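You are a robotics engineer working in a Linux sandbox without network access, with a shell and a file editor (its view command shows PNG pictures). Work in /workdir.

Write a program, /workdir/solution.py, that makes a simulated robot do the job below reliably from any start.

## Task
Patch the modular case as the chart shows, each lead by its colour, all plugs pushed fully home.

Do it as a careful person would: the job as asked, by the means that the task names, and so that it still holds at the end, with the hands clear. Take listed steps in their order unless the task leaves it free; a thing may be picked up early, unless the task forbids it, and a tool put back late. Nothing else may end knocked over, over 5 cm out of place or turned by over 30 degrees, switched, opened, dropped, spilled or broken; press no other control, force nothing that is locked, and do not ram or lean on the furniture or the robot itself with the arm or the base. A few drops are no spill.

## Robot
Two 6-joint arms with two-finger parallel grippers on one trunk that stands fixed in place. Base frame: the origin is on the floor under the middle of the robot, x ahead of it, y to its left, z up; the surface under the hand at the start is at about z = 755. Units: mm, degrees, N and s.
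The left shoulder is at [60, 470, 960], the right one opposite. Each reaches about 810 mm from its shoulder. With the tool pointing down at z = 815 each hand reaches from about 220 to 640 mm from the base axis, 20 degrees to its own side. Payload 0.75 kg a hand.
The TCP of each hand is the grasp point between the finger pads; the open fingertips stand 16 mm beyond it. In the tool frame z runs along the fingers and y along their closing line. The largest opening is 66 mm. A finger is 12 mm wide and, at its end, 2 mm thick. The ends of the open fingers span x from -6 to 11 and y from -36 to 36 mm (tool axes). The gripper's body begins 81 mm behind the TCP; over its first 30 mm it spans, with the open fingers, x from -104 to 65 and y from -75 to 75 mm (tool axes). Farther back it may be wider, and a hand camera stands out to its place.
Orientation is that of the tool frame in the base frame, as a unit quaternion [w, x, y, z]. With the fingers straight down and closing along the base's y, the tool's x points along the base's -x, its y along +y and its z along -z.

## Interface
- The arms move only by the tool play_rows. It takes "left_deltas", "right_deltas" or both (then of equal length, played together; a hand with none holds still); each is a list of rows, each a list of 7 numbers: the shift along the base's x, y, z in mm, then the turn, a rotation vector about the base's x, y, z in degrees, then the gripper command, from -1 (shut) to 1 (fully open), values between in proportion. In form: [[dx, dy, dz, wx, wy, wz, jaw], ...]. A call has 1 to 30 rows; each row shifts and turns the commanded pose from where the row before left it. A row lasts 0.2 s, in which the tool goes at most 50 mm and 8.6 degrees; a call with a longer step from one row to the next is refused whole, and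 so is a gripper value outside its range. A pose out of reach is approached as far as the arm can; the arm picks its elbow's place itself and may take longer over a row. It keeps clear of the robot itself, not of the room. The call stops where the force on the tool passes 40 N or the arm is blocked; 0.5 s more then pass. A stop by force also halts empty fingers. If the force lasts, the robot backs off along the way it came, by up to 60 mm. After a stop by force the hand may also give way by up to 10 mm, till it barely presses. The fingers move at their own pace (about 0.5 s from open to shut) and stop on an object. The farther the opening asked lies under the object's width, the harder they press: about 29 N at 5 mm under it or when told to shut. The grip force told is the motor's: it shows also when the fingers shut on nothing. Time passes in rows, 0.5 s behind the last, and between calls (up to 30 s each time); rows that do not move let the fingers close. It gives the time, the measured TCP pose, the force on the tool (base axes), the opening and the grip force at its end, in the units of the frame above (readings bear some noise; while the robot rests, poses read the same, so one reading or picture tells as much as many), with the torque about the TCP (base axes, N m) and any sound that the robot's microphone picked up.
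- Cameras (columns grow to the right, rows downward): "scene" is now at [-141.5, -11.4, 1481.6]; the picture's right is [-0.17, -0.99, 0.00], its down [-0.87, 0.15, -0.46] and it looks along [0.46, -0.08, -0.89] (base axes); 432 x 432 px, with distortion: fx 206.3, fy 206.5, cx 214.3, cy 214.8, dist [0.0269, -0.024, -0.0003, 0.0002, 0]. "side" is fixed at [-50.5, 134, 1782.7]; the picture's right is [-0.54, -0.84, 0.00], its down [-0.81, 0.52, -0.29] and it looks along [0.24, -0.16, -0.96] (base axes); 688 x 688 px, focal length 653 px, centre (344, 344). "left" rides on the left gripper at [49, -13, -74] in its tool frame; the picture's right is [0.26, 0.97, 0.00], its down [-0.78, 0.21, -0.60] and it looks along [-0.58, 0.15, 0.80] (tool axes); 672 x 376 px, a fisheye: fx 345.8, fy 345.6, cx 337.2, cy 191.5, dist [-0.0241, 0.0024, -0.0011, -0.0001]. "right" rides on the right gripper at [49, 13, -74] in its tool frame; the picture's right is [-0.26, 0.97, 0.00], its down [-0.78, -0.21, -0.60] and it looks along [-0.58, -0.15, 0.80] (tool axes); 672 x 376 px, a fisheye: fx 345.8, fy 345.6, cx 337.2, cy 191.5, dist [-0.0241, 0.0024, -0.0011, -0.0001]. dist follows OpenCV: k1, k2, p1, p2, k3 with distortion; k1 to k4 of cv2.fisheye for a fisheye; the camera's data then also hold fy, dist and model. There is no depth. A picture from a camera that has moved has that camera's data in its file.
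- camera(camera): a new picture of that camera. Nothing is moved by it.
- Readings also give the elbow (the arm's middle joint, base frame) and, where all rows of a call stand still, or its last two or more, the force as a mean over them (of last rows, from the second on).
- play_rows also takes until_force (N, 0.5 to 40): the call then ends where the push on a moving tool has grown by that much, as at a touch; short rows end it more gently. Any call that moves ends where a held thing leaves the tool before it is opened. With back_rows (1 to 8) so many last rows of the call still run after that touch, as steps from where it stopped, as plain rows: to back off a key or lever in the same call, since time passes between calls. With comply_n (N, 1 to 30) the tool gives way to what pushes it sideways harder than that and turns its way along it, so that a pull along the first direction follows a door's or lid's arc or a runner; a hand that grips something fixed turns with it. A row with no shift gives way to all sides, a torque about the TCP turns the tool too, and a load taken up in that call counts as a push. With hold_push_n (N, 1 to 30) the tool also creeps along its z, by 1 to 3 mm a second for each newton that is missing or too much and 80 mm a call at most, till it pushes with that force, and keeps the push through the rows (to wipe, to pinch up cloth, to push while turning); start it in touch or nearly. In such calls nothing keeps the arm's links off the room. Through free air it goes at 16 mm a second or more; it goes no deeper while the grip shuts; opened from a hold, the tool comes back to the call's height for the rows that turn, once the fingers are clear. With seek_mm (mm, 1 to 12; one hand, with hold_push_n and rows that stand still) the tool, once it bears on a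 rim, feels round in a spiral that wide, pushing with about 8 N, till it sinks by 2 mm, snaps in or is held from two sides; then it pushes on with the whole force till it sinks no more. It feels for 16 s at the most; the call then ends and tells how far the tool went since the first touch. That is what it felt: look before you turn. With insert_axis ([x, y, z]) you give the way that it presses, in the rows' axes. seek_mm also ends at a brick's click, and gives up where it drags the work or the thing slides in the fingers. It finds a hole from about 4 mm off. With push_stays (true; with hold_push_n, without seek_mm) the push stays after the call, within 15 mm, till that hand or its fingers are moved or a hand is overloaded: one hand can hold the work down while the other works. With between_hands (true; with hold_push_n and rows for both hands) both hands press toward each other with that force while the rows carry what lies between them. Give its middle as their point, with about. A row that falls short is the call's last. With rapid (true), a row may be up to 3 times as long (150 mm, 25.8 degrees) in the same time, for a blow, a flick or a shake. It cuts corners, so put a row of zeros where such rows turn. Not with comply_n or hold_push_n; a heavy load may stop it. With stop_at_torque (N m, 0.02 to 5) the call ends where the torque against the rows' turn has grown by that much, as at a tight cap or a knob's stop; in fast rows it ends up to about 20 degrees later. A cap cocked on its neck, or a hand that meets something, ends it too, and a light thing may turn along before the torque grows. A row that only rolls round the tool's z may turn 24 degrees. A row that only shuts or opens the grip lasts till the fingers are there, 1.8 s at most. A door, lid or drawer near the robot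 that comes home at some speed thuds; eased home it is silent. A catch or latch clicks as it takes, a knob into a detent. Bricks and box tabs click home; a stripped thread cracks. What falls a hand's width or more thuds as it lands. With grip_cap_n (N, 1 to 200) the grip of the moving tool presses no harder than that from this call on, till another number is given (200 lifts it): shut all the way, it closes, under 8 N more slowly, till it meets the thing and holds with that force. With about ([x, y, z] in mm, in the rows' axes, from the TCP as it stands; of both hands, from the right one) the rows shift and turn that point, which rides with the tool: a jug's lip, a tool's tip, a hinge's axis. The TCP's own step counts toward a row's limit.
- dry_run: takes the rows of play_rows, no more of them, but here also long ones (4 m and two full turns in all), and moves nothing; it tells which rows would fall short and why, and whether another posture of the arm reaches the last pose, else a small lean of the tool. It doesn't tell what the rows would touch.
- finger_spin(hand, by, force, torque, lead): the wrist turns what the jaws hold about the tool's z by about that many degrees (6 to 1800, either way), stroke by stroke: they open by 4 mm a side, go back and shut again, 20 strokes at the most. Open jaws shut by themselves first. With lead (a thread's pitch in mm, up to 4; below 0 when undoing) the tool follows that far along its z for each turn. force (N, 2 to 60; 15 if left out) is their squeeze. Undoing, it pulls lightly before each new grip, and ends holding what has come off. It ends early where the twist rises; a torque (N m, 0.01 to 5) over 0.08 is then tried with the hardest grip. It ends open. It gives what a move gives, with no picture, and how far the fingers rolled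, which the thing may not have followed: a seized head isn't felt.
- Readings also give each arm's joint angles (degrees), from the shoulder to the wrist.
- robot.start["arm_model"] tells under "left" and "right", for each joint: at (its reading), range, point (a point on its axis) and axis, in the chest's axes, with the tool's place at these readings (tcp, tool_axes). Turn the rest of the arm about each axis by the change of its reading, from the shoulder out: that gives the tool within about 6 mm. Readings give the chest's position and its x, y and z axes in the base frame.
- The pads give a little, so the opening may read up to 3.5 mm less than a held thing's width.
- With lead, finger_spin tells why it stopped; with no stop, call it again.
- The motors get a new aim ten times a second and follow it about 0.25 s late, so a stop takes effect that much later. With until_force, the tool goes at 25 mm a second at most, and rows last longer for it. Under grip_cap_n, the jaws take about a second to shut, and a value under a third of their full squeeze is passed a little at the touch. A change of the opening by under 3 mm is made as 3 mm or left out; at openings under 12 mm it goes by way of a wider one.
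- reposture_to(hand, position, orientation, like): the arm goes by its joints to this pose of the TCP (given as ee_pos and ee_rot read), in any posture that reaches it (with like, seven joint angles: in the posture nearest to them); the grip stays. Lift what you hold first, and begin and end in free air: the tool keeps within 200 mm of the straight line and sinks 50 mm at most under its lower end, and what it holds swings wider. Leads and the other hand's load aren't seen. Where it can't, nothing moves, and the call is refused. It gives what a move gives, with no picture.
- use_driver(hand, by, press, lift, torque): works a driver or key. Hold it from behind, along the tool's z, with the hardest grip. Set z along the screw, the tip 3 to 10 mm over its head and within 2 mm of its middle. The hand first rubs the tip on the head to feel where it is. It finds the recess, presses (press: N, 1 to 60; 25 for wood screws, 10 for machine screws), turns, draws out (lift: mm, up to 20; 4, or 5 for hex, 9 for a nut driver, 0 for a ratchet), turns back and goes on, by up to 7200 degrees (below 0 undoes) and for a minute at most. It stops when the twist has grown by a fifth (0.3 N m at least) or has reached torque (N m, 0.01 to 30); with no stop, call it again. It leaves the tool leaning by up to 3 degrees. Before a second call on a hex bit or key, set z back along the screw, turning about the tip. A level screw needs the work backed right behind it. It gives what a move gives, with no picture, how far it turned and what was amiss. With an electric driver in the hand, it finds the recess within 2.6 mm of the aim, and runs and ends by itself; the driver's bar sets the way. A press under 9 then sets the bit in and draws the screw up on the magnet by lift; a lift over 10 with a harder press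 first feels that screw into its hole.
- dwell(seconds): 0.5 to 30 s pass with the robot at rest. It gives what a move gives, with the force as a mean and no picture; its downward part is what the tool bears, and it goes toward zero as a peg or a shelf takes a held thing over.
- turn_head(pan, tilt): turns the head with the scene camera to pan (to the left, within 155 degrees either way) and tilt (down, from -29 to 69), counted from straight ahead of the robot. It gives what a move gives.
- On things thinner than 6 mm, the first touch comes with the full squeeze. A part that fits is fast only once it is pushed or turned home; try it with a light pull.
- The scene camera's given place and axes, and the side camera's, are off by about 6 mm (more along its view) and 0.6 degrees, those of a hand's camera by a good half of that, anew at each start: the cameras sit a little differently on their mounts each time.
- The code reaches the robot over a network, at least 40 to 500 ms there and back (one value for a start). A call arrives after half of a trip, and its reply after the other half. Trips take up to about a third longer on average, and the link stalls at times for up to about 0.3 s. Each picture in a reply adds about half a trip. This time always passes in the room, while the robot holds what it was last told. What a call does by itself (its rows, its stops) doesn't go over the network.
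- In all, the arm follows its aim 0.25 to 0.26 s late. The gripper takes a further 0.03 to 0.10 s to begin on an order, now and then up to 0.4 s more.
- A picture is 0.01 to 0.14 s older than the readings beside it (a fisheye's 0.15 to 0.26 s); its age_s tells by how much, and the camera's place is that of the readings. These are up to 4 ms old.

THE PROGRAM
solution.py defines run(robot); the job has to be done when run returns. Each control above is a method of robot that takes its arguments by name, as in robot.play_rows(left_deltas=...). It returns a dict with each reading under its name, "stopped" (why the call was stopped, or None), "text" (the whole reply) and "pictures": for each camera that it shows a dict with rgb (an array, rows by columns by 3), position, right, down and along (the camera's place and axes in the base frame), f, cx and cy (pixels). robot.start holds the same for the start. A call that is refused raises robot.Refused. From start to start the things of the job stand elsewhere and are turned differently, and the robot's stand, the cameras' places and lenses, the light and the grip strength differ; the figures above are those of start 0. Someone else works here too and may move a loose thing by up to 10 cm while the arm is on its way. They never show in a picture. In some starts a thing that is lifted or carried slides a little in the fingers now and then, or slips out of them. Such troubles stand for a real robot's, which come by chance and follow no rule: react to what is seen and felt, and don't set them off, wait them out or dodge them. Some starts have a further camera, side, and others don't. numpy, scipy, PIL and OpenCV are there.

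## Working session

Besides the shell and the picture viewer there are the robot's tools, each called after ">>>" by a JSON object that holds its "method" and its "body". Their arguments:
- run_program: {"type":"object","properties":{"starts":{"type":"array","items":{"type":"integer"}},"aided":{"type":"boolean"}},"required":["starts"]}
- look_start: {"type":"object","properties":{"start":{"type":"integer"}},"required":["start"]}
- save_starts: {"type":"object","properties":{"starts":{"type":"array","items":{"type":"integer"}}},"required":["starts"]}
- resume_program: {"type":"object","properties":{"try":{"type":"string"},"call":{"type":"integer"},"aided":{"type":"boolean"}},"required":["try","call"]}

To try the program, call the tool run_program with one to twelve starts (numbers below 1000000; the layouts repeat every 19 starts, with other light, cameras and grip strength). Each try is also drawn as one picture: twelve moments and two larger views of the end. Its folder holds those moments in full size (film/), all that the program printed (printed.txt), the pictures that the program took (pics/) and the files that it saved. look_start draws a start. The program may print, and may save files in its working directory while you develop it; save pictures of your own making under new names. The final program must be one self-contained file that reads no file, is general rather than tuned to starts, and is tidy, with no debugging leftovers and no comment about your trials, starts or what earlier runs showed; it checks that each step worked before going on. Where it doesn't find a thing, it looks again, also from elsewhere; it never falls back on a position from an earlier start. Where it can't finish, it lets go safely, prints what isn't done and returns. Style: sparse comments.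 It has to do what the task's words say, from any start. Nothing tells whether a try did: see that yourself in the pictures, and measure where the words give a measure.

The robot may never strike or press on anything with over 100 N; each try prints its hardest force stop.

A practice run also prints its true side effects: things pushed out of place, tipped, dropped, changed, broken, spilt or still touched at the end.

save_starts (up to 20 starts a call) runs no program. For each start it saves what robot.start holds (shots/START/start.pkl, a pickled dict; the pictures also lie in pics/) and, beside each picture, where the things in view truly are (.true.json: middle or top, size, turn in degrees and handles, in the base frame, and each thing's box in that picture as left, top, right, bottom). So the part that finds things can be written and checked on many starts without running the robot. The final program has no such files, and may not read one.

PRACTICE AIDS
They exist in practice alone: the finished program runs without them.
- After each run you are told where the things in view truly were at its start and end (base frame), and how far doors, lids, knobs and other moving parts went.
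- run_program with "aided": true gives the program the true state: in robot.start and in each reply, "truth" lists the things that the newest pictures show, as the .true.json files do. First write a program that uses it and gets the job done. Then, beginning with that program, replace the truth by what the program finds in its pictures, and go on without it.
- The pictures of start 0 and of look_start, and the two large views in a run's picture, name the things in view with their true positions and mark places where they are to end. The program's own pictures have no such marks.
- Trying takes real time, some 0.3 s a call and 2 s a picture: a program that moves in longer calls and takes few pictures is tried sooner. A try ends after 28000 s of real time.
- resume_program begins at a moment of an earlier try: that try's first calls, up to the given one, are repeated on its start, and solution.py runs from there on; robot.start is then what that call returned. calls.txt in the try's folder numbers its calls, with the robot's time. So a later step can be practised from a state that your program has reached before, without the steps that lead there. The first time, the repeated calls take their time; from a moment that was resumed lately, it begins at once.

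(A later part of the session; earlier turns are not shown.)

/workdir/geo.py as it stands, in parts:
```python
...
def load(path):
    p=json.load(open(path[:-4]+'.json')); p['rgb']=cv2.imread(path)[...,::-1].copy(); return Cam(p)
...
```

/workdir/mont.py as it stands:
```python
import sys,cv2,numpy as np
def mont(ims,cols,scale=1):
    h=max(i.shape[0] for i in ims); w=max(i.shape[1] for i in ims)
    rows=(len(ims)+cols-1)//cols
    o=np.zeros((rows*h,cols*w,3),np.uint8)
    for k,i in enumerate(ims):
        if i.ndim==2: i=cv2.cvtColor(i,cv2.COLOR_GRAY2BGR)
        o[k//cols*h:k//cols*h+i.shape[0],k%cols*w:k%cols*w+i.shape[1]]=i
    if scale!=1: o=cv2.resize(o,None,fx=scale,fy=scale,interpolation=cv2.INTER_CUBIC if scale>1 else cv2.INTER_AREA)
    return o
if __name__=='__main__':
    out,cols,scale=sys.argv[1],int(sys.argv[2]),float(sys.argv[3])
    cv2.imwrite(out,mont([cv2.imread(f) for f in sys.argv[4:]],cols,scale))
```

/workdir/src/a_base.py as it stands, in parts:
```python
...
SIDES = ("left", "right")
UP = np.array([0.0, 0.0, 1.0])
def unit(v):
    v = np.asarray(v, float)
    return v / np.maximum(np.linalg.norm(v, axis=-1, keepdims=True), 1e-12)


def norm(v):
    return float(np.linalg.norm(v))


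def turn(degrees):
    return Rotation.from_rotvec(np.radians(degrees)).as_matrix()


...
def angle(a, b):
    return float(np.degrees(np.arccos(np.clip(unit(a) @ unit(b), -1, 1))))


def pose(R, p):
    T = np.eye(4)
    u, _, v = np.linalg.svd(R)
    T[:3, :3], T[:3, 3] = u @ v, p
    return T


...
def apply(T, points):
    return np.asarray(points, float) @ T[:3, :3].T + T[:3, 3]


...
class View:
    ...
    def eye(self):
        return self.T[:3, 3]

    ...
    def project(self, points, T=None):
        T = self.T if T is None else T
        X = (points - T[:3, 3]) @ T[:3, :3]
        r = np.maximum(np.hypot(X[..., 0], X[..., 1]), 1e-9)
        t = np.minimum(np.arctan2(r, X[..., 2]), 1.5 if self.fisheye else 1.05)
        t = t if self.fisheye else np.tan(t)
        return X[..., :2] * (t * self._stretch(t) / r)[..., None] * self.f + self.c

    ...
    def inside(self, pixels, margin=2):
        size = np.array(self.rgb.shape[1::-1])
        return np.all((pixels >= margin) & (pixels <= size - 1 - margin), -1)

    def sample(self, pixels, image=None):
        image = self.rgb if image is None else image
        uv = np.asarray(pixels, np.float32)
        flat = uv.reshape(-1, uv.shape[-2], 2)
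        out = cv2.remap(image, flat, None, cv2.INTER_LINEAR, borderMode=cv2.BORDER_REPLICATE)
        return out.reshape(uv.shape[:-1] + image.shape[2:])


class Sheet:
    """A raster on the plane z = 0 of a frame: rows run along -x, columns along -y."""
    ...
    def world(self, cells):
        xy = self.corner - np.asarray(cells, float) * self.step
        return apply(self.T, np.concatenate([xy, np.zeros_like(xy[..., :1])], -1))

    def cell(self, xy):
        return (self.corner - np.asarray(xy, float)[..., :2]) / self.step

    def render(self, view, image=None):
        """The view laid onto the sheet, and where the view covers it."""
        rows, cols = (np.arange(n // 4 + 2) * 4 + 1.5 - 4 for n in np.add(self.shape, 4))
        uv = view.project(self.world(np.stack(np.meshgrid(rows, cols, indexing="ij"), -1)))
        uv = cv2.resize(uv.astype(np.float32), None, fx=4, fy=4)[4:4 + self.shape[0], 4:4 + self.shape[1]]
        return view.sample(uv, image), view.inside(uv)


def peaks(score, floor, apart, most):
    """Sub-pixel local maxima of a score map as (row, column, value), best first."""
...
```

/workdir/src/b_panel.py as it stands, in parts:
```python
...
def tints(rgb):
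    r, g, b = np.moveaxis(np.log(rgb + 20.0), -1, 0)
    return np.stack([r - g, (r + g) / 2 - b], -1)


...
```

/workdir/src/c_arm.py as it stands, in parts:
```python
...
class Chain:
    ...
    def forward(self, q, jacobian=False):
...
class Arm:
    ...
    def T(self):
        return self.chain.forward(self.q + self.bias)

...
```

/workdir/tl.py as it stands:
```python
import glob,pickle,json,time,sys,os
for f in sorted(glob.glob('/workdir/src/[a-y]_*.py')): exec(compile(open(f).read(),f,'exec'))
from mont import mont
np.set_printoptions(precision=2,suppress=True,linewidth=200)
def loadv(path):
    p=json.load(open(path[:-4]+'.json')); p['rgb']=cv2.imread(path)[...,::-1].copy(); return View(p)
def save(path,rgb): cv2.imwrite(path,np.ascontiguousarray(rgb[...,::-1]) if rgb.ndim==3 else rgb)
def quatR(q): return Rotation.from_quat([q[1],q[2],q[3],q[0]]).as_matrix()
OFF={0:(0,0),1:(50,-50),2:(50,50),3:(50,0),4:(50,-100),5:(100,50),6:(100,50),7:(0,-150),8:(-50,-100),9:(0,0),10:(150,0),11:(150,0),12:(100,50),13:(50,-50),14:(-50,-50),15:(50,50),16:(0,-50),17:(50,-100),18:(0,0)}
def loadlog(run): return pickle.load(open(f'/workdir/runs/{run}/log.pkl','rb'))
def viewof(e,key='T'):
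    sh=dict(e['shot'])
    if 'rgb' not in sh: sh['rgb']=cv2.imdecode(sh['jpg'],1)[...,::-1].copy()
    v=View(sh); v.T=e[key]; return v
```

```bash
cd /workdir; cat > src/d_plug.py <<'E'


# Tints of the lead colours against the panel's mean, as (hue in degrees, strength).
PALETTE = {"red": (26, 0.85), "orange": (62, 0.6), "yellow": (86, 0.75), "green": (158, 0.42),
           "blue": (-119, 0.62), "purple": (-40, 0.5), "white": (-100, 0.06)}
BODY_RADIUS, BODY_END, PIN_RADIUS, PIN_END = 7.0, 15.0, 3.15, 45.0
FINGER = np.array([[x * w, y, z] for x in (-1, 1) for w, y, z in ((4.5, 0, 17), (4.5, 2, 17), (28, 9, -54), (28, 34, -54))])
RANDOM = np.random.default_rng(0)


def hue(colour):
    return np.array([np.cos(np.radians(PALETTE[colour][0])), np.sin(np.radians(PALETTE[colour][0]))])


def colour_named(tint):
    def distance(colour):
        strength = PALETTE[colour][1]
        return norm(tint - hue(colour) * np.clip(tint @ hue(colour), 0.7 * strength, 2.5 * strength))
    return min(PALETTE, key=distance)


def finger_mask(view, sides=(-1, 1)):
    mask = np.zeros(view.rgb.shape[:2], np.uint8)
    for side in sides:
        corners = (FINGER + [0, view.width / 2, 0]) * [1, side, 1]
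        edges = np.linspace(corners[:, None], corners[None], 8).reshape(-1, 3)
        cv2.fillConvexPoly(mask, cv2.convexHull(np.int32(view.project(edges, view.arm.mount))), 1)
    return cv2.dilate(mask, np.ones((5, 5), np.uint8))


def features(view, colour, holding=False):
    """Per pixel: log brightness, two tints, and whether the fingers leave it free; and the colour's direction."""
    rgb = cv2.GaussianBlur(view.rgb.astype(np.float32), (0, 0), 0.7)
    free = 1 - finger_mask(view, (-view.arm.sign,) if holding else (-1, 1))
    free[[0, -1]] = free[:, [0, -1]] = 0
    image = np.dstack([0.7 * np.log(rgb.mean(2) + 20), tints(rgb) - view.arm.cast, free]).astype(np.float32)
    return image, np.array([1.0, 0, 0] if colour == "white" else [0, *hue(colour)])


def outline_table():
    """Rows of (along, across, round the rim, normal along, normal across, weight, coloured)."""
    rows = [(t, BODY_RADIUS, 0, 0, 1, 1, 1) for t in np.linspace(-13, 13, 8)]
    rows += [(t, 4.25 + 0.15 * (t + BODY_END), 0, 0, 1, 0.6, 1) for t in (-19, -21.5, -24)]
    rows += [(t, PIN_RADIUS, 0, 0, 1, 0.5, 0) for t in np.linspace(20, 40, 5)]
    rows += [(end * BODY_END, s, end * np.sqrt(BODY_RADIUS ** 2 - s ** 2), end, 0.3, 1.2, 1)
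             for end, s in ((1, 4.2), (1, 5.6), (-1, 5.6))]
    rows += [(PIN_END - 0.7, 1, 1.5, 1, 0.3, 1, 0)]
    rows = np.array(rows)
    return np.r_[rows, rows * [1, -1, 1, 1, -1, 1, 1]].T


OUTLINE = outline_table()


class Plug:
    """centre: the middle of the coloured body; axis: toward the pin's tip."""

    def __init__(self, centre, axis, score=0.0):
        self.centre, self.axis, self.score = np.array(centre, float), unit(axis), score

    @property
    def tip(self):
        return self.centre + PIN_END * self.axis

    def moved(self, T):
        return Plug(apply(T, self.centre), T[:3, :3] @ self.axis, self.score)

    def tint(self, view):
        uv = view.project(self.centre + np.arange(-8, 13, 2)[:, None] * self.axis)
        return np.median(tints(view.sample(uv[None])[0].astype(float)), 0) - view.arm.cast


def outline(eye, centres, axes):
    """Points of the plugs' outlines as seen from the eye, with their outward directions."""
    along, across, rim, out_along, out_across = OUTLINE[:5, :, None]
    sight = unit(centres - eye)
    side = unit(np.cross(axes, sight))
    away = np.cross(side, axes)
    points = centres[:, None] + along * axes[:, None]
    slant = np.sign(((points - eye) * axes[:, None]).sum(-1, keepdims=True))
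    points = points + across * side[:, None] - rim * slant * away[:, None]
    return points, out_along * np.cross(sight, side)[:, None] + out_across * side[:, None]


def outline_score(view, image, direction, centres, axes, band_mm):
    points, normals = outline(view.eye, centres, axes)
    offset = normals * np.minimum(band_mm, np.where(OUTLINE[6] > 0, 3.5, 2.5))[:, None]
    inner, outer = (view.sample(view.project(points + k * offset), image) for k in (-1, 1))
    step = (inner - outer)[..., :3]
    strong = np.linalg.norm(step, axis=-1)
    right = step @ direction
    strong, right = strong / (strong + 0.15), right / (np.abs(right) + 0.1)
    score = np.where(OUTLINE[6] > 0, 0.4 * strong + 0.6 * right, strong)
    seen = inner[..., 3] * outer[..., 3]
    return (seen * score + (1 - seen) * 0.3) @ OUTLINE[5] / OUTLINE[5].sum()


def fit_plug(sights, guess, spread, size=240, rounds=9):
    """The plug whose outline fits the sights best; spread: rows of one-sigma changes of centre and axis."""
    spread = np.array(spread, float)
    mean, root = np.zeros(len(spread)), np.eye(len(spread))
    levers = np.hypot(np.linalg.norm(spread[:, :3], axis=1), 15 * np.linalg.norm(spread[:, 3:], axis=1))
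    pixel = [norm(guess.centre - view.eye) / view.f[0] for view, _, _ in sights]

    def rate(z, band_mm):
        centres, axes = guess.centre + z @ spread[:, :3], unit(guess.axis + z @ spread[:, 3:])
        return np.mean([outline_score(*sight, centres, axes, max(band_mm, 1.2 * px))
                        for sight, px in zip(sights, pixel)], 0)

    for k in range(rounds):
        z = mean + RANDOM.standard_normal((size * (3 if k == 0 else 1), len(mean))) @ root.T
        band_mm = np.linalg.norm(root * levers[:, None]) * 0.5 * min(1, 2 - 2 * (k + 1) / rounds)
        score = rate(z, band_mm) - 0.003 * (z ** 2).sum(1)
        best = z[np.argsort(-score)[:size // 10]]
        mean = best.mean(0)
        root = np.linalg.cholesky(1.2 * np.cov(best.T) + 0.1 * root @ root.T + 1e-8 * np.eye(len(mean)))
    return Plug(guess.centre + mean @ spread[:, :3], guess.axis + mean @ spread[:, 3:], rate(mean[None], 0)[0])


def lying_spread(plug, place, degrees):
    yaw = np.cross(UP, plug.axis) * np.radians(degrees)
    return [[place, 0, 0, 0, 0, 0], [0, place, 0, 0, 0, 0], [0, 0, 0.5, 0, 0, 0], [0, 0, 0, *yaw]]


def lying_templates(step):
    reach = int(30 / step)
    y, x = np.mgrid[-reach:reach + 1, -reach:reach + 1].T * -step
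    for yaw in np.radians(np.arange(0, 360, 12)):
        t, s = x * np.cos(yaw) + y * np.sin(yaw), np.abs(y * np.cos(yaw) - x * np.sin(yaw))
        shape = s < np.interp(t, [-30, -25, -15.1, -15, 15, 15.1], [2, 2.7, 4.3, 7, 7, 0])
        around = (s < 14) & (np.abs(t) < 24) & ~shape
        yield np.array([np.cos(yaw), np.sin(yaw), 0]), (shape / shape.sum() - around / around.sum()).astype(np.float32)


def lying_plugs(view, colour, level, centre, reach):
    """Plugs of a colour that lie on a level surface near a place, best first."""
    sight = (view, *features(view, colour))
    sheet = Sheet(pose(np.eye(3), [*centre[:2], level + BODY_RADIUS]), (-reach, reach), (-reach, reach), 1.5)
    image = sheet.render(view, sight[1])[0]
    response = image[..., :3] @ sight[2].astype(np.float32)
    axes, maps = zip(*[(axis, cv2.filter2D(response, -1, kernel)) for axis, kernel in lying_templates(sheet.step)])
    plugs = []
    for r, c, _ in peaks(np.max(maps, 0) * (image[..., 3] > 0.5), 0.06, 13, 12):
        axis = axes[np.argmax([m[round(r), round(c)] for m in maps])]
        guess = Plug(sheet.world([r, c]), axis)
        if colour_named(guess.tint(view)) == colour:
            turns = [Plug(guess.centre, way * axis) for way in (1, -1)]
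            plug = max((fit_plug([sight], p, lying_spread(p, 2, 6), 100, 6) for p in turns), key=lambda p: p.score)
            if all(norm(plug.centre - p.centre) > 10 for p in plugs):
                plugs.append(plug)
    return sorted(plugs, key=lambda p: -p.score)
E
cat >> tl.py <<'E'
class FakeArm: pass
def fullview(L,i,cast=None):
    e=L[i]; v=viewof(e); a=FakeArm(); A=e['arms'][e['cam']]; a.side=e['cam']; a.sign=1 if a.side=='left' else -1
    a.mount=A['mount']; a.cast=A.get('cast') if cast is None else cast; v.arm=a; v.width=A['width']; v.q=A['q']; v.tool=A['T']; return v
def tplugs(truth,name):
    P=[t for t in truth or [] if t['name']==name+' modular plug']; L=[t for t in truth or [] if t['name']==name+' modular lead']; out=[]
    for t in P:
        c=np.array(t['centre']); d=None
        if L and 'corners' in L[0]:
            rear=min(np.array(L[0]['corners']),key=lambda k:abs(norm(k-c)-33))
            if abs(norm(rear-c)-33)<3: d=unit(c-rear)
        out.append((c,d,t['tilt']))
    return out
def drawplug(im,v,p,col=(0,255,0)):
    pts=outline(v.eye,p.centre[None],p.axis[None])[0][0]
    for u in v.project(pts): cv2.circle(im,tuple(int(round(x*16)) for x in u),10,col,-1,cv2.LINE_AA,4)
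E
cat > t9.py <<'E'
from tl import *
ims=[]
for s in (0,7,10,12,14,18):
    L=loadlog(f'011_start{s}'); C=L[0]['case']
    for side in SIDES:
        I=[i for i,e in enumerate(L) if e['cam']==side]; V=[viewof(L[i]) for i in I]
        pts=apply(C,np.array([[x,y,0] for x in (0,42,-40) for y in np.arange(-140,141,40)])); T=[]
        for v in V[:-3]:
            uv=v.project(pts); c=v.sample(uv[None])[0].astype(float); ok=v.inside(uv)&(c.max(1)<245)&(c.min(1)>90); t=tints(c); t[~ok]=np.nan; T.append(t)
        wb=np.nanmean(np.nanmedian(np.array(T).reshape(-1,8,2),0),0)
        v=fullview(L,I[-3],wb); im=v.rgb[...,::-1].copy(); line=f'{s}{side[0]}'
        for name in (('red','green','orange') if side=='left' else ('white','blue','purple')):
            t0=time.time(); P=lying_plugs(v,name,C[2,3]-50,C[:3,3]+[45,v.arm.sign*280,0],200); tr=tplugs(L[I[-3]]['truth'],name); line+=f' | {name} {time.time()-t0:.1f}s'
            for p in P:
                drawplug(im,v,p,(0,255,0) if p.score>.45 else (0,0,255)); line+=f' {p.score:.2f}'
                if tr:
                    c,d,_=min(tr,key=lambda k:norm(k[0]-p.centre))
                    if norm(c-p.centre)<25: line+=f'{(p.centre+10*p.axis-c).round(1)}'+(f'{angle(d,p.axis):.0f}' if d is not None else '')
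        print(line); ims.append(cv2.rotate(im,cv2.ROTATE_180)[150:,60:560])
cv2.imwrite('v/a.png',mont(ims,3,1))
E
python t9.py 2>&1 | grep -v Warn
```

```text
Traceback (most recent call last):
  File "/workdir/t9.py", line 13, in <module>
    t0=time.time(); P=lying_plugs(v,name,C[2,3]-50,C[:3,3]+[45,v.arm.sign*280,0],200); tr=tplugs(L[I[-3]]['truth'],name); line+=f' | {name} {time.time()-t0:.1f}s'
                      ~~~~~~~~~~~^^^^^^^^^^^^^^^^^^^^^^^^^^^^^^^^^^^^^^^^^^^^^^^^^^^^
  File "/workdir/src/d_plug.py", line 141, in lying_plugs
    axes, maps = zip(*[(axis, cv2.filter2D(response, -1, kernel)) for axis, kernel in lying_templates(sheet.step)])
                                                                                      ~~~~~~~~~~~~~~~^^^^^^^^^^^^
  File "/workdir/src/d_plug.py", line 127, in lying_templates
    y, x = np.mgrid[-reach:reach + 1, -reach:reach + 1].T * -step
    ^^^^
ValueError: too many values to unpack (expected 2)
```

View /workdir/v/a.png

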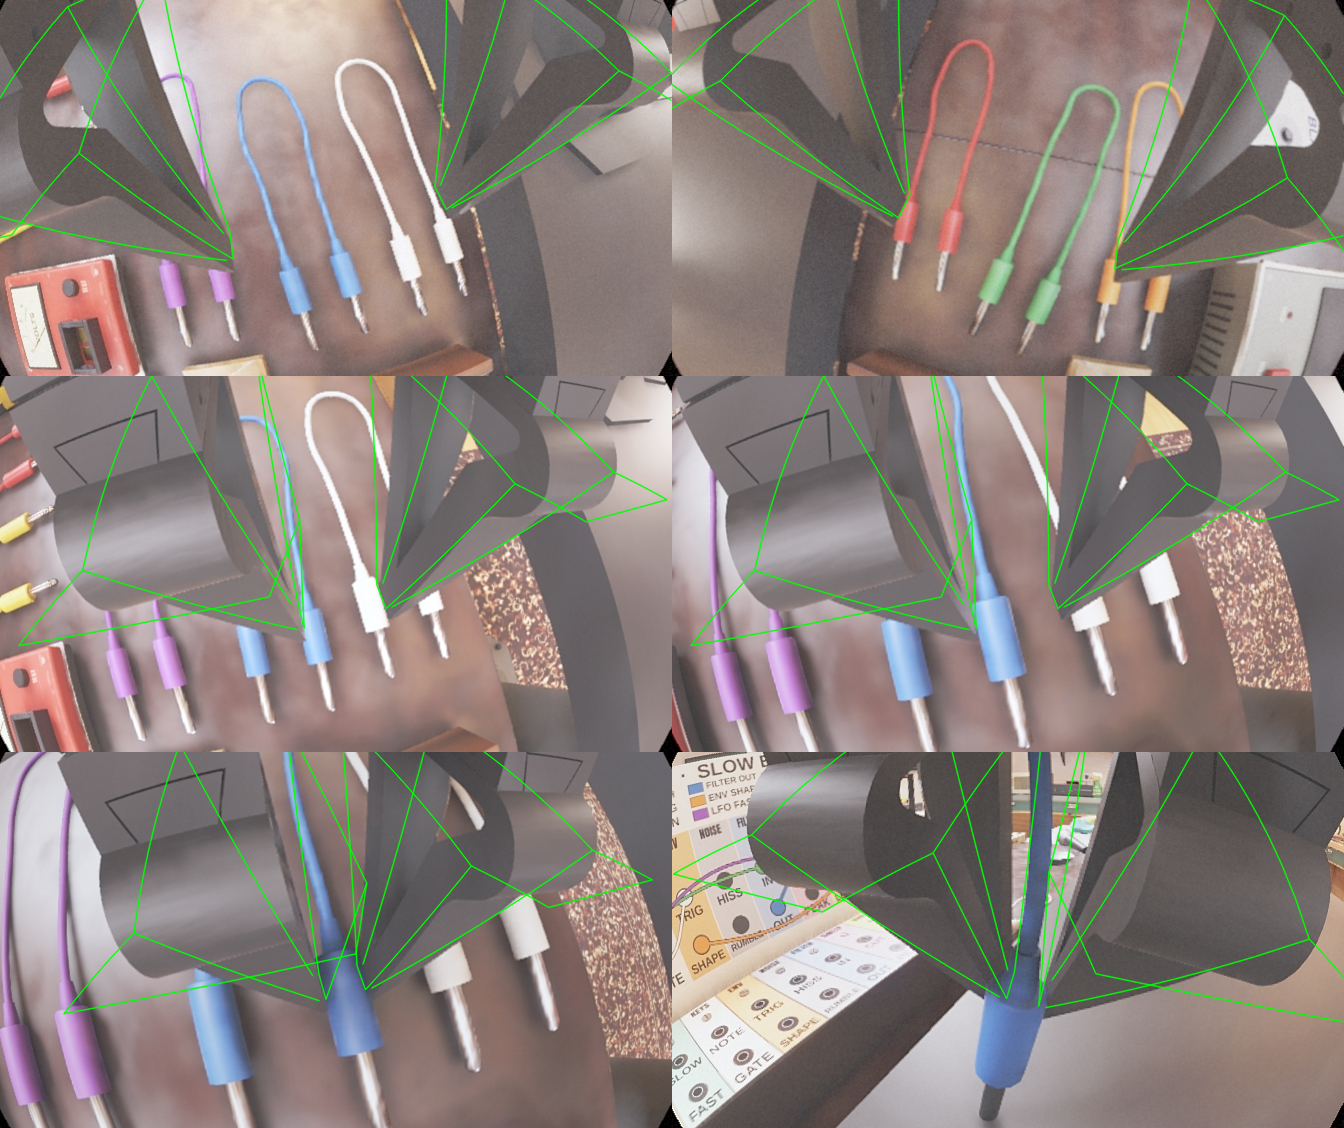

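```bash
cd /workdir; sed -i 's/    y, x = np.mgrid\[-reach:reach + 1, -reach:reach + 1\].T \* -step/    x, y = np.mgrid[-reach:reach + 1, -reach:reach + 1] * -step/' src/d_plug.py; python t9.py 2>&1 | grep -v Warn
```

```text
  wb=np.nanmean(np.nanmedian(np.array(T).reshape(-1,8,2),0),0)
0l | red 0.3s 0.73[ 4.7 -1.9  3. ]1 0.71[ 4.  -1.6  3. ]1 0.43 0.38 0.36 0.35 0.34 | green 0.2s 0.74[ 4.4 -1.8  3.1]0 0.73[ 4.5 -1.8  3. ]1 0.35 0.35 0.33 0.32 | orange 0.3s 0.63[ 4.8 -2.1  3. ]2 0.63[ 4.3 -2.   3. ]1 0.38 0.36 0.34 0.33 0.31
0r | white 0.2s 0.76[ 3.2 -1.6  3. ]2 0.64[ 4.  -1.2  2.9]0 0.41 0.30 0.26 0.25 0.21 | blue 0.2s 0.78[ 2.3 -1.5  3. ]0 0.76[ 1.6 -1.8  3. ]0 0.38 0.36 0.36 | purple 0.2s 0.60 0.40 0.36 0.35 0.32
7l | red 0.3s 0.75[ 0.3 -2.9  0.5]1 0.70[ 0.5 -3.2  0.4]1 0.44 0.42 0.42 0.41 0.41 0.39 0.36 0.35 0.34 | green 0.3s 0.75[ 0.2 -3.1  0.5]2 0.74[-0.1 -3.   0.5]1 0.39 0.38 0.36 0.34 0.34 0.34 | orange 0.2s 0.63[-0.2 -3.3  0.4]1 0.57[-0.5 -3.7  0.4]2 0.43 0.43 0.36 0.36 0.34
7r | white 0.2s 0.78[ 0.7 -0.9  0.5]0 0.77[ 0.4 -1.4  0.5]1 0.30 0.30 | blue 0.2s 0.76[-0.1 -1.4  0.5]0 0.73[-0.3 -1.2  0.5]0 0.40 0.40 | purple 0.2s 0.70 0.66 0.40 0.37
10l | red 0.2s 0.73[0.2 3.2 0.9]1 0.73[0.3 3.5 1. ]1 0.51 0.43 0.41 0.35 0.32 | green 0.2s 0.75[-0.2  2.7  1. ]0 0.74[-0.7  3.2  1. ]1 0.48 0.42 0.37 0.36 | orange 0.2s 0.65[-2.   3.5  1. ]1 0.46 0.45 0.44 0.39 0.36[-2.2  4.1  0.9]95
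10r | white 0.2s 0.74[4.  3.9 1. ]0 0.74[3.8 4.1 1. ]0 0.39 0.29 0.22 | blue 0.2s 0.79[4.1 3.4 1. ]0 0.78[4.3 4.1 1. ]2 | purple 0.2s 0.73 0.68 0.41
12l | red 0.3s 0.75[-3.4  1.6  0.7]2 0.61[-3.1  0.6  0.8]0 0.45 0.44 0.41 0.37 0.36 0.34 0.33 | green 0.2s 0.75[-2.9  2.2  0.7]1 0.73[-3.5  2.4  0.7]1 0.41 0.36 0.35 0.35 0.34 | orange 0.2s 0.76[-4.1  3.5  0.7]0 0.68[-3.5  2.2  0.6]2 0.46 0.42
12r | white 0.2s 0.78[0.6 2.2 0.7]0 0.65[0.9 2.  0.7]0 0.37 0.35 0.32 0.28 0.24 | blue 0.3s 0.76[-0.2  2.7  0.7]0 0.76[-0.9  3.   0.7]2 0.46 0.43 0.41 0.39 0.39 0.38 0.38 0.35 | purple 0.2s 0.55 0.39 0.38 0.33
14l | red 0.2s 0.73[0.8 1.1 1.9]0 0.66[ 1.2 -0.2  1.8]0 0.44 0.41 0.39 0.37 0.33 | green 0.3s 0.71[1.  1.4 1.8]1 0.70[1.1 1.9 1.9]0 0.41 0.38 0.36 0.36 0.35 0.34 | orange 0.2s 0.65[0.1 1.4 1.8]1 0.64[-0.   0.8  1.8]2 0.47 0.41 0.40 0.38
14r | white 0.3s 0.79[4.  1.8 1.9]2 0.75[4.8 1.8 1.9]0 0.46 0.34 0.34 0.30 0.22 | blue 0.2s 0.77[4.  2.2 1.9]2 0.76[4.  1.8 1.9]1 0.30 | purple 0.2s 0.66 0.57 0.40
18l | red 0.3s 0.73[-1.4 -0.2  2.7]1 0.71[-1.   0.2  2.6]0 0.45 0.41 0.39 0.34 0.33 0.32 | green 0.2s 0.75[-2.  -0.5  2.7]0 0.73[-1.7 -0.1  2.7]0 0.36 0.35 0.34 | orange 0.2s 0.75[-2.9 -0.6  2.7]0 0.62[-2.  -1.4  2.6]1 0.45 0.45 0.42
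18r | white 0.3s 0.75[-0.9 -1.   2.7]1 0.71[-0.9 -0.9  2.6]0 0.49 0.42 0.36 0.36 0.32 0.27 0.22 | blue 0.2s 0.78[-1.3 -1.3  2.7]2 0.75[-1.9 -1.8  2.7]1 0.33 | purple 0.2s 0.60 0.39 0.33
```

View /workdir/v/a.png

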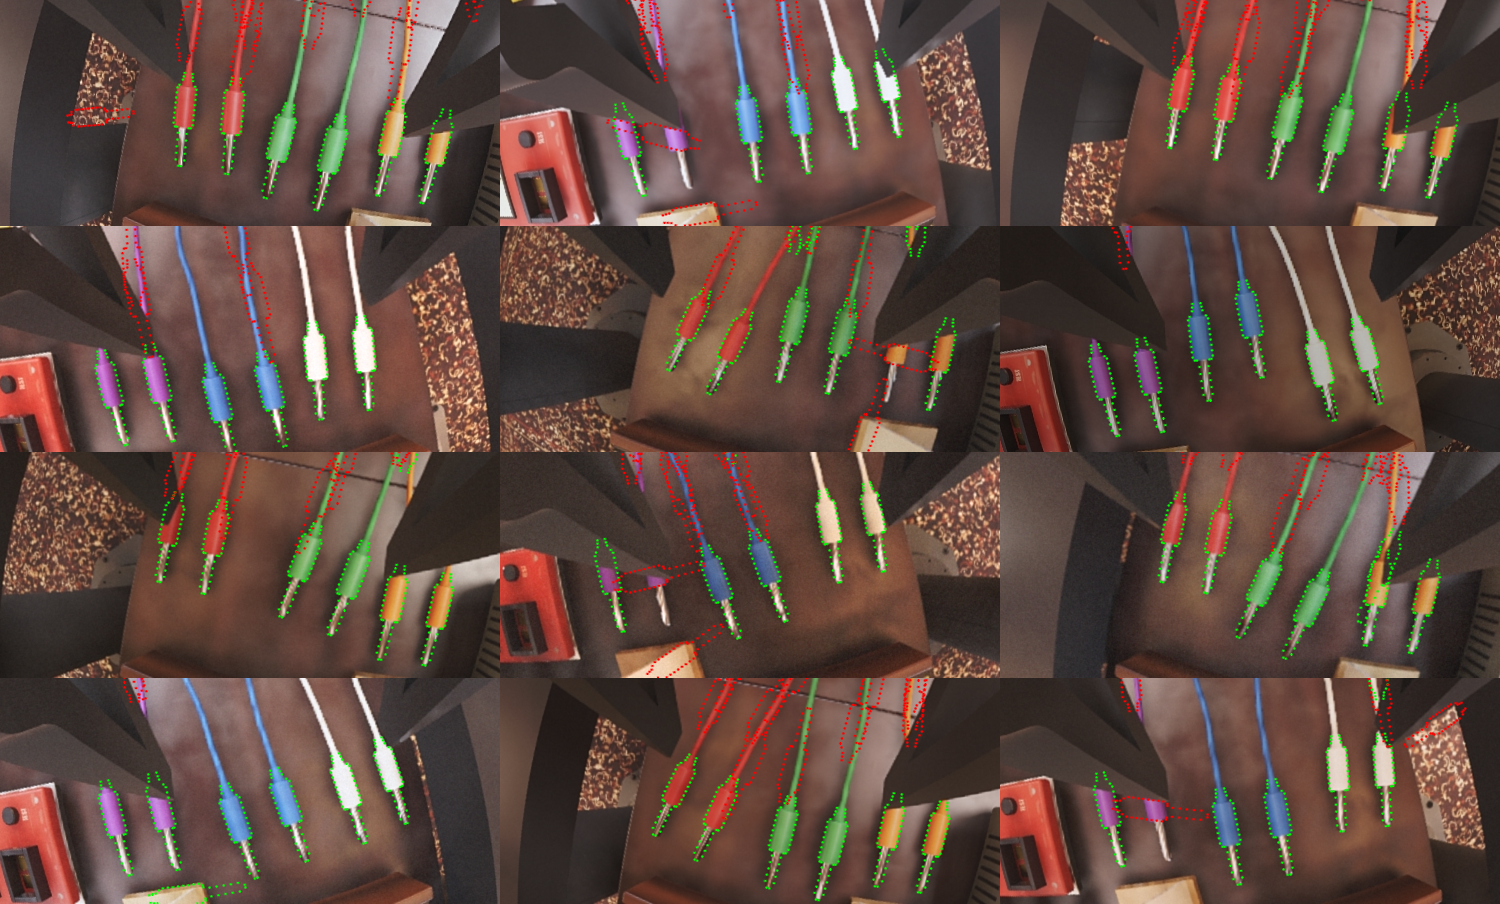

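```bash
cd /workdir; cat >> src/d_plug.py <<'E'


def held_guess(slant, x=0.0, z=9.0):
    return Plug([x, 0, z], [np.sin(np.radians(slant)), 0, np.cos(np.radians(slant))])


def slant_of(plug):
    """The angle of a held plug from the fingers' direction, toward the camera."""
    return float(np.degrees(np.arctan2(plug.axis[0], plug.axis[2])))


def held_plug(view, colour, guess, place=5.0, degrees=10.0):
    """The plug between the fingers, in tool axes."""
    own = copy.copy(view)
    own.T = view.arm.mount
    sight = (own, *features(own, colour, holding=True))
    guess = Plug(guess.centre * [1, 0, 1], guess.axis * [1, 0, 1])
    pitch = np.cross([0, 1, 0], guess.axis) * np.radians(degrees)
    spread = [[place, 0, 0, 0, 0, 0], [0, 0, place, 0, 0, 0], [0, 0.6, 0, 0, 0, 0], [0, 0, 0, *pitch], [0, 0, 0, 0, 0.02, 0]]
    return max((fit_plug([sight], guess, spread, 400, 14) for _ in range(2)), key=lambda p: p.score)
E
sed -i '1s/^/import copy\n/' src/a_base.py
cat > t10.py <<'E'
from tl import *
st=pickle.load(open('shots/0/start.pkl','rb')); CH={s:Chain(st,s) for s in SIDES}
ims=[]
for s,name,wb in ((0,'blue',[0,.03]),(18,'white',[.1,.21])):
    L=loadlog(f'009_start{s}'); K=loadlog(f'011_start{s}')[-1]['arms']
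    for i,al in ((7,65),(8,65),(9,35),(10,35),(11,35),(18,35),(23,28),(24,35),(25,28),(26,35)):
        v=fullview(L,i,np.array(wb)); side=v.arm.side; v.arm.mount=v.T=K[side]['mount']
        if v.width<8: continue
        t0=time.time(); p=held_plug(v,name,held_guess(al),7); dt=time.time()-t0; p2=held_plug(v,name,held_guess(al),7)
        w=p.moved(CH[side].forward(v.q+K[side]['bias'])); tr=tplugs(L[i]['truth'],name); c,d,tilt=min(tr,key=lambda k:norm(k[0]-w.centre))
        print(s,i,side,f'{p.score:.2f} {p2.score:.2f} a={slant_of(p):.1f} {slant_of(p2):.1f}',p.centre,'tipdiff',p.tip-p2.tip,'tilt',round(angle(w.axis,-UP),1),tilt,'err',w.centre+10*w.axis-c,None if d is None else round(angle(d,w.axis),1),f'{dt:.1f}s')
        im=v.rgb[...,::-1].copy(); im=(255*(im/255.)**.7).astype(np.uint8); drawplug(im,v,p)
        ims.append(cv2.resize(cv2.rotate(im,cv2.ROTATE_180)[76:,280:390],None,fx=1.5,fy=1.5,interpolation=cv2.INTER_CUBIC))
cv2.imwrite('v/a.png',mont(ims,10,1))
E
python t10.py
```

```text
0 7 right 0.61 0.61 a=53.0 52.9 [ 7.23 -0.01 15.54] tipdiff [ 0.04  0.   -0.06] tilt 77.7 90 err [ 2.28 -0.99 -3.33] 12.3 0.1s
0 8 right 0.63 0.64 a=60.4 62.7 [ 6.94 -0.04 15.97] tipdiff [-0.77  0.36  1.26] tilt 50.9 56 err [ 2.89 -2.76 -2.11] 5.2 0.1s
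0 9 right 0.67 0.67 a=37.7 37.6 [ 6.33 -0.02 15.86] tipdiff [ 0.02  0.01 -0.03] tilt 39.5 42 err [ 1.8  -1.66 -1.38] 3.7 0.1s
0 10 right 0.67 0.67 a=40.7 40.6 [ 5.8  -0.15 16.23] tipdiff [ 0.01  0.   -0.  ] tilt 43.1 42 err [ 2.18 -1.08 -1.38] 1.8 0.1s
0 11 right 0.61 0.60 a=40.5 40.0 [ 5.9  -0.21 16.57] tipdiff [-0.01 -0.08  0.48] tilt 42.4 42 err [ 2.42 -1.66 -1.54] 1.2 0.1s
0 18 right 0.60 0.60 a=40.6 41.1 [ 6.33 -0.04 15.74] tipdiff [-0.15 -0.6   0.47] tilt 16.4 16 err [ 5.45 -0.95  0.73] 0.9 0.1s
0 23 left 0.59 0.62 a=24.2 24.3 [15.9   1.34 13.  ] tipdiff [-0.23 -0.31  0.21] tilt 10.1 12 err [ 4.7  -2.73 -3.79] None 0.1s
0 24 right 0.58 0.58 a=41.0 41.0 [ 6.08 -0.06 15.44] tipdiff [ 0.   -0.    0.01] tilt 16.8 16 err [ 5.56 -0.92  1.14] 1.3 0.1s
0 25 left 0.53 0.55 a=24.5 23.9 [16.12  1.01 12.47] tipdiff [ 0.52 -0.63 -0.22] tilt 3.8 6 err [ 2.28 -3.19 -3.07] 4.3 0.1s
0 26 right 0.59 0.59 a=42.3 42.2 [ 5.75 -0.13 15.86] tipdiff [ 0.02  0.   -0.03] tilt 14.2 13 err [4.95 0.54 0.42] 1.4 0.1s
18 7 right 0.53 0.53 a=62.8 62.8 [-15.34   0.41   9.47] tipdiff [-0.02 -0.01  0.05] tilt 89.7 90 err [-1.51 -1.33 -0.42] 2.0 0.1s
18 8 right 0.32 0.47 a=46.1 61.5 [ -9.84  -0.31 -12.94] tipdiff [ -1.92   0.6  -13.02] tilt 36.2 54 err [-1.76  5.75 19.56] 17.5 0.1s
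18 9 right 0.29 0.31 a=13.0 22.6 [-7.23 -0.22 -0.22] tipdiff [-5.93 -0.3   2.94] tilt 14.8 66 err [-1.52 -0.05  4.1 ] 51.8 0.1s
18 10 right 0.33 0.34 a=37.9 38.0 [-8.67  0.76 -3.1 ] tipdiff [ 0.    0.01 -0.03] tilt 40.1 66 err [-0.64  2.51  9.2 ] 26.5 0.1s
18 11 right 0.37 0.36 a=38.3 40.9 [-6.9   0.46 11.51] tipdiff [-0.97 -0.89  3.48] tilt 39.8 66 err [-1.65  4.61 -6.18] 27.1 0.1s
18 18 right 0.49 0.50 a=59.2 59.1 [-12.86   1.14   4.37] tipdiff [-0.13  0.12  0.18] tilt 35.7 42 err [-1.48 -4.24  3.55] 4.9 0.1s
18 24 right 0.48 0.47 a=65.5 63.6 [-14.36   0.86   5.78] tipdiff [ 0.43  0.04 -1.23] tilt 42.0 42 err [-1.19 -3.09  3.54] 0.9 0.1s
18 26 right 0.40 0.41 a=44.9 37.8 [-8.53  1.1   7.57] tipdiff [-0.31 -0.42  3.7 ] tilt 17.2 38 err [-1.84 -4.28 -2.11] 21.8 0.1s
```

View /workdir/v/a.png

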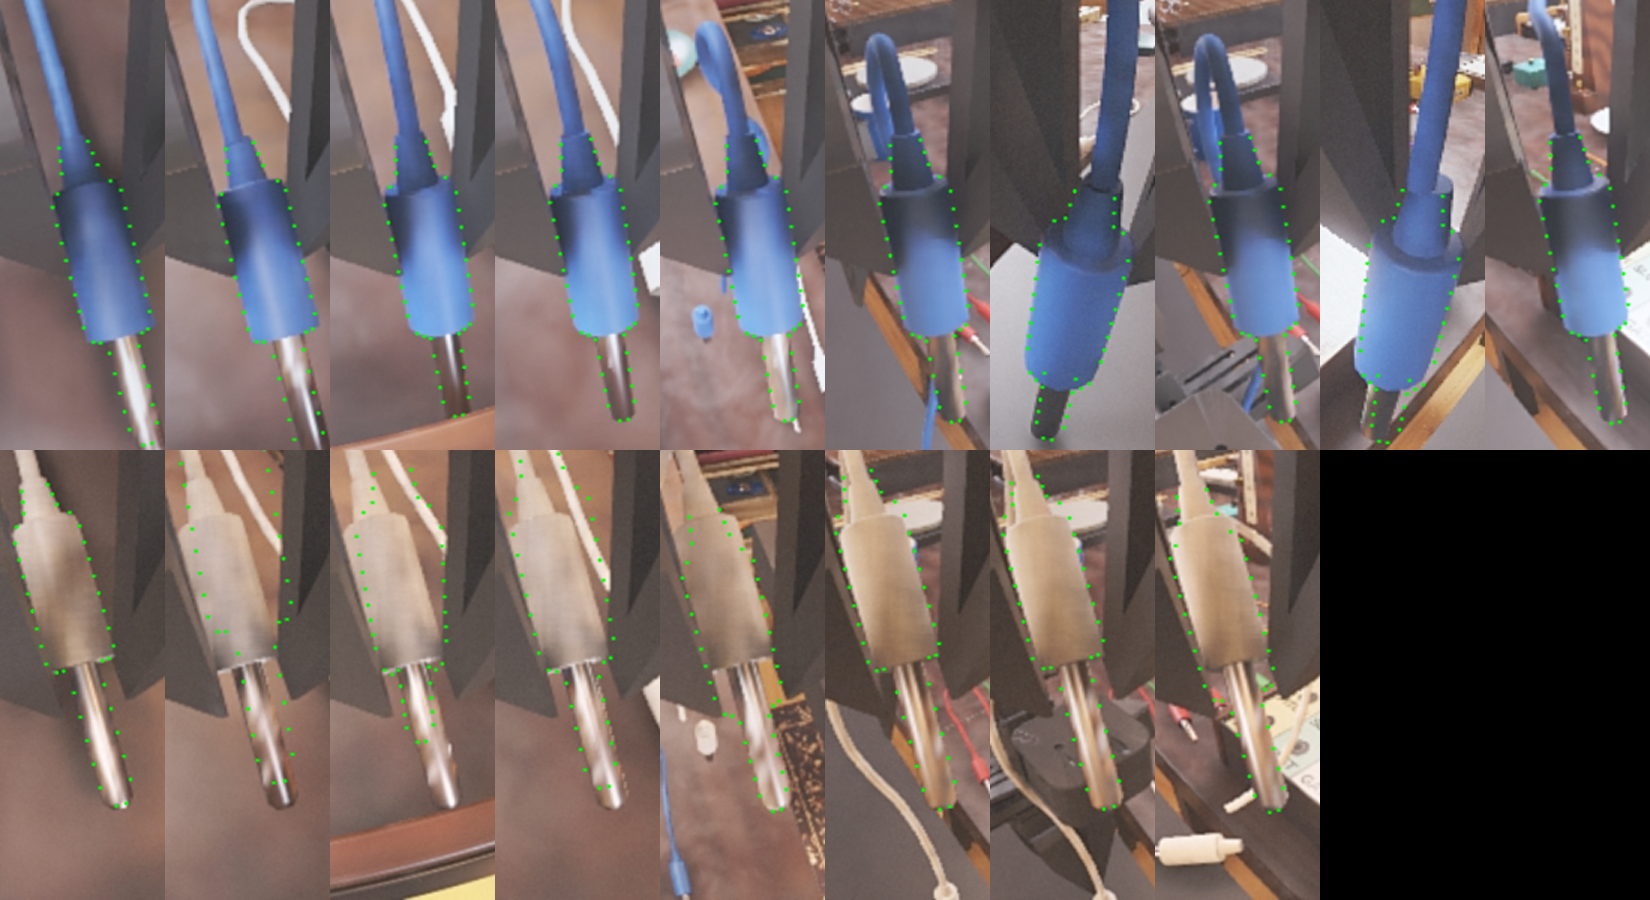

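```bash
cd /workdir; cat > t11.py <<'E'
from tl import *
ims=[]
for s in (0,7,10,12,14,18):
    L=loadlog(f'011_start{s}'); C=L[0]['case']
    T=C@pose(turn([0,-68,0]),[135,0,69]); sh=Sheet(T,(-70,70),(-235,235),1.0)
    for i in (1,3,16):
        v=fullview(L,i,np.zeros(2)); im,seen=sh.render(v); m=sh.render(v,finger_mask(v))[0]; im=im[...,::-1].copy(); im[(m>0)|~seen]//=3
        for r in (-21,21):
            for c in range(8):
                p=sh.cell([r,168-48*c]); cv2.circle(im,(int(p[1]),int(p[0])),1,(0,255,0),-1)
        ims.append(im)
cv2.imwrite('v/a.png',mont(ims,3,1))
E
python t11.py
```

```text
(no output)
```

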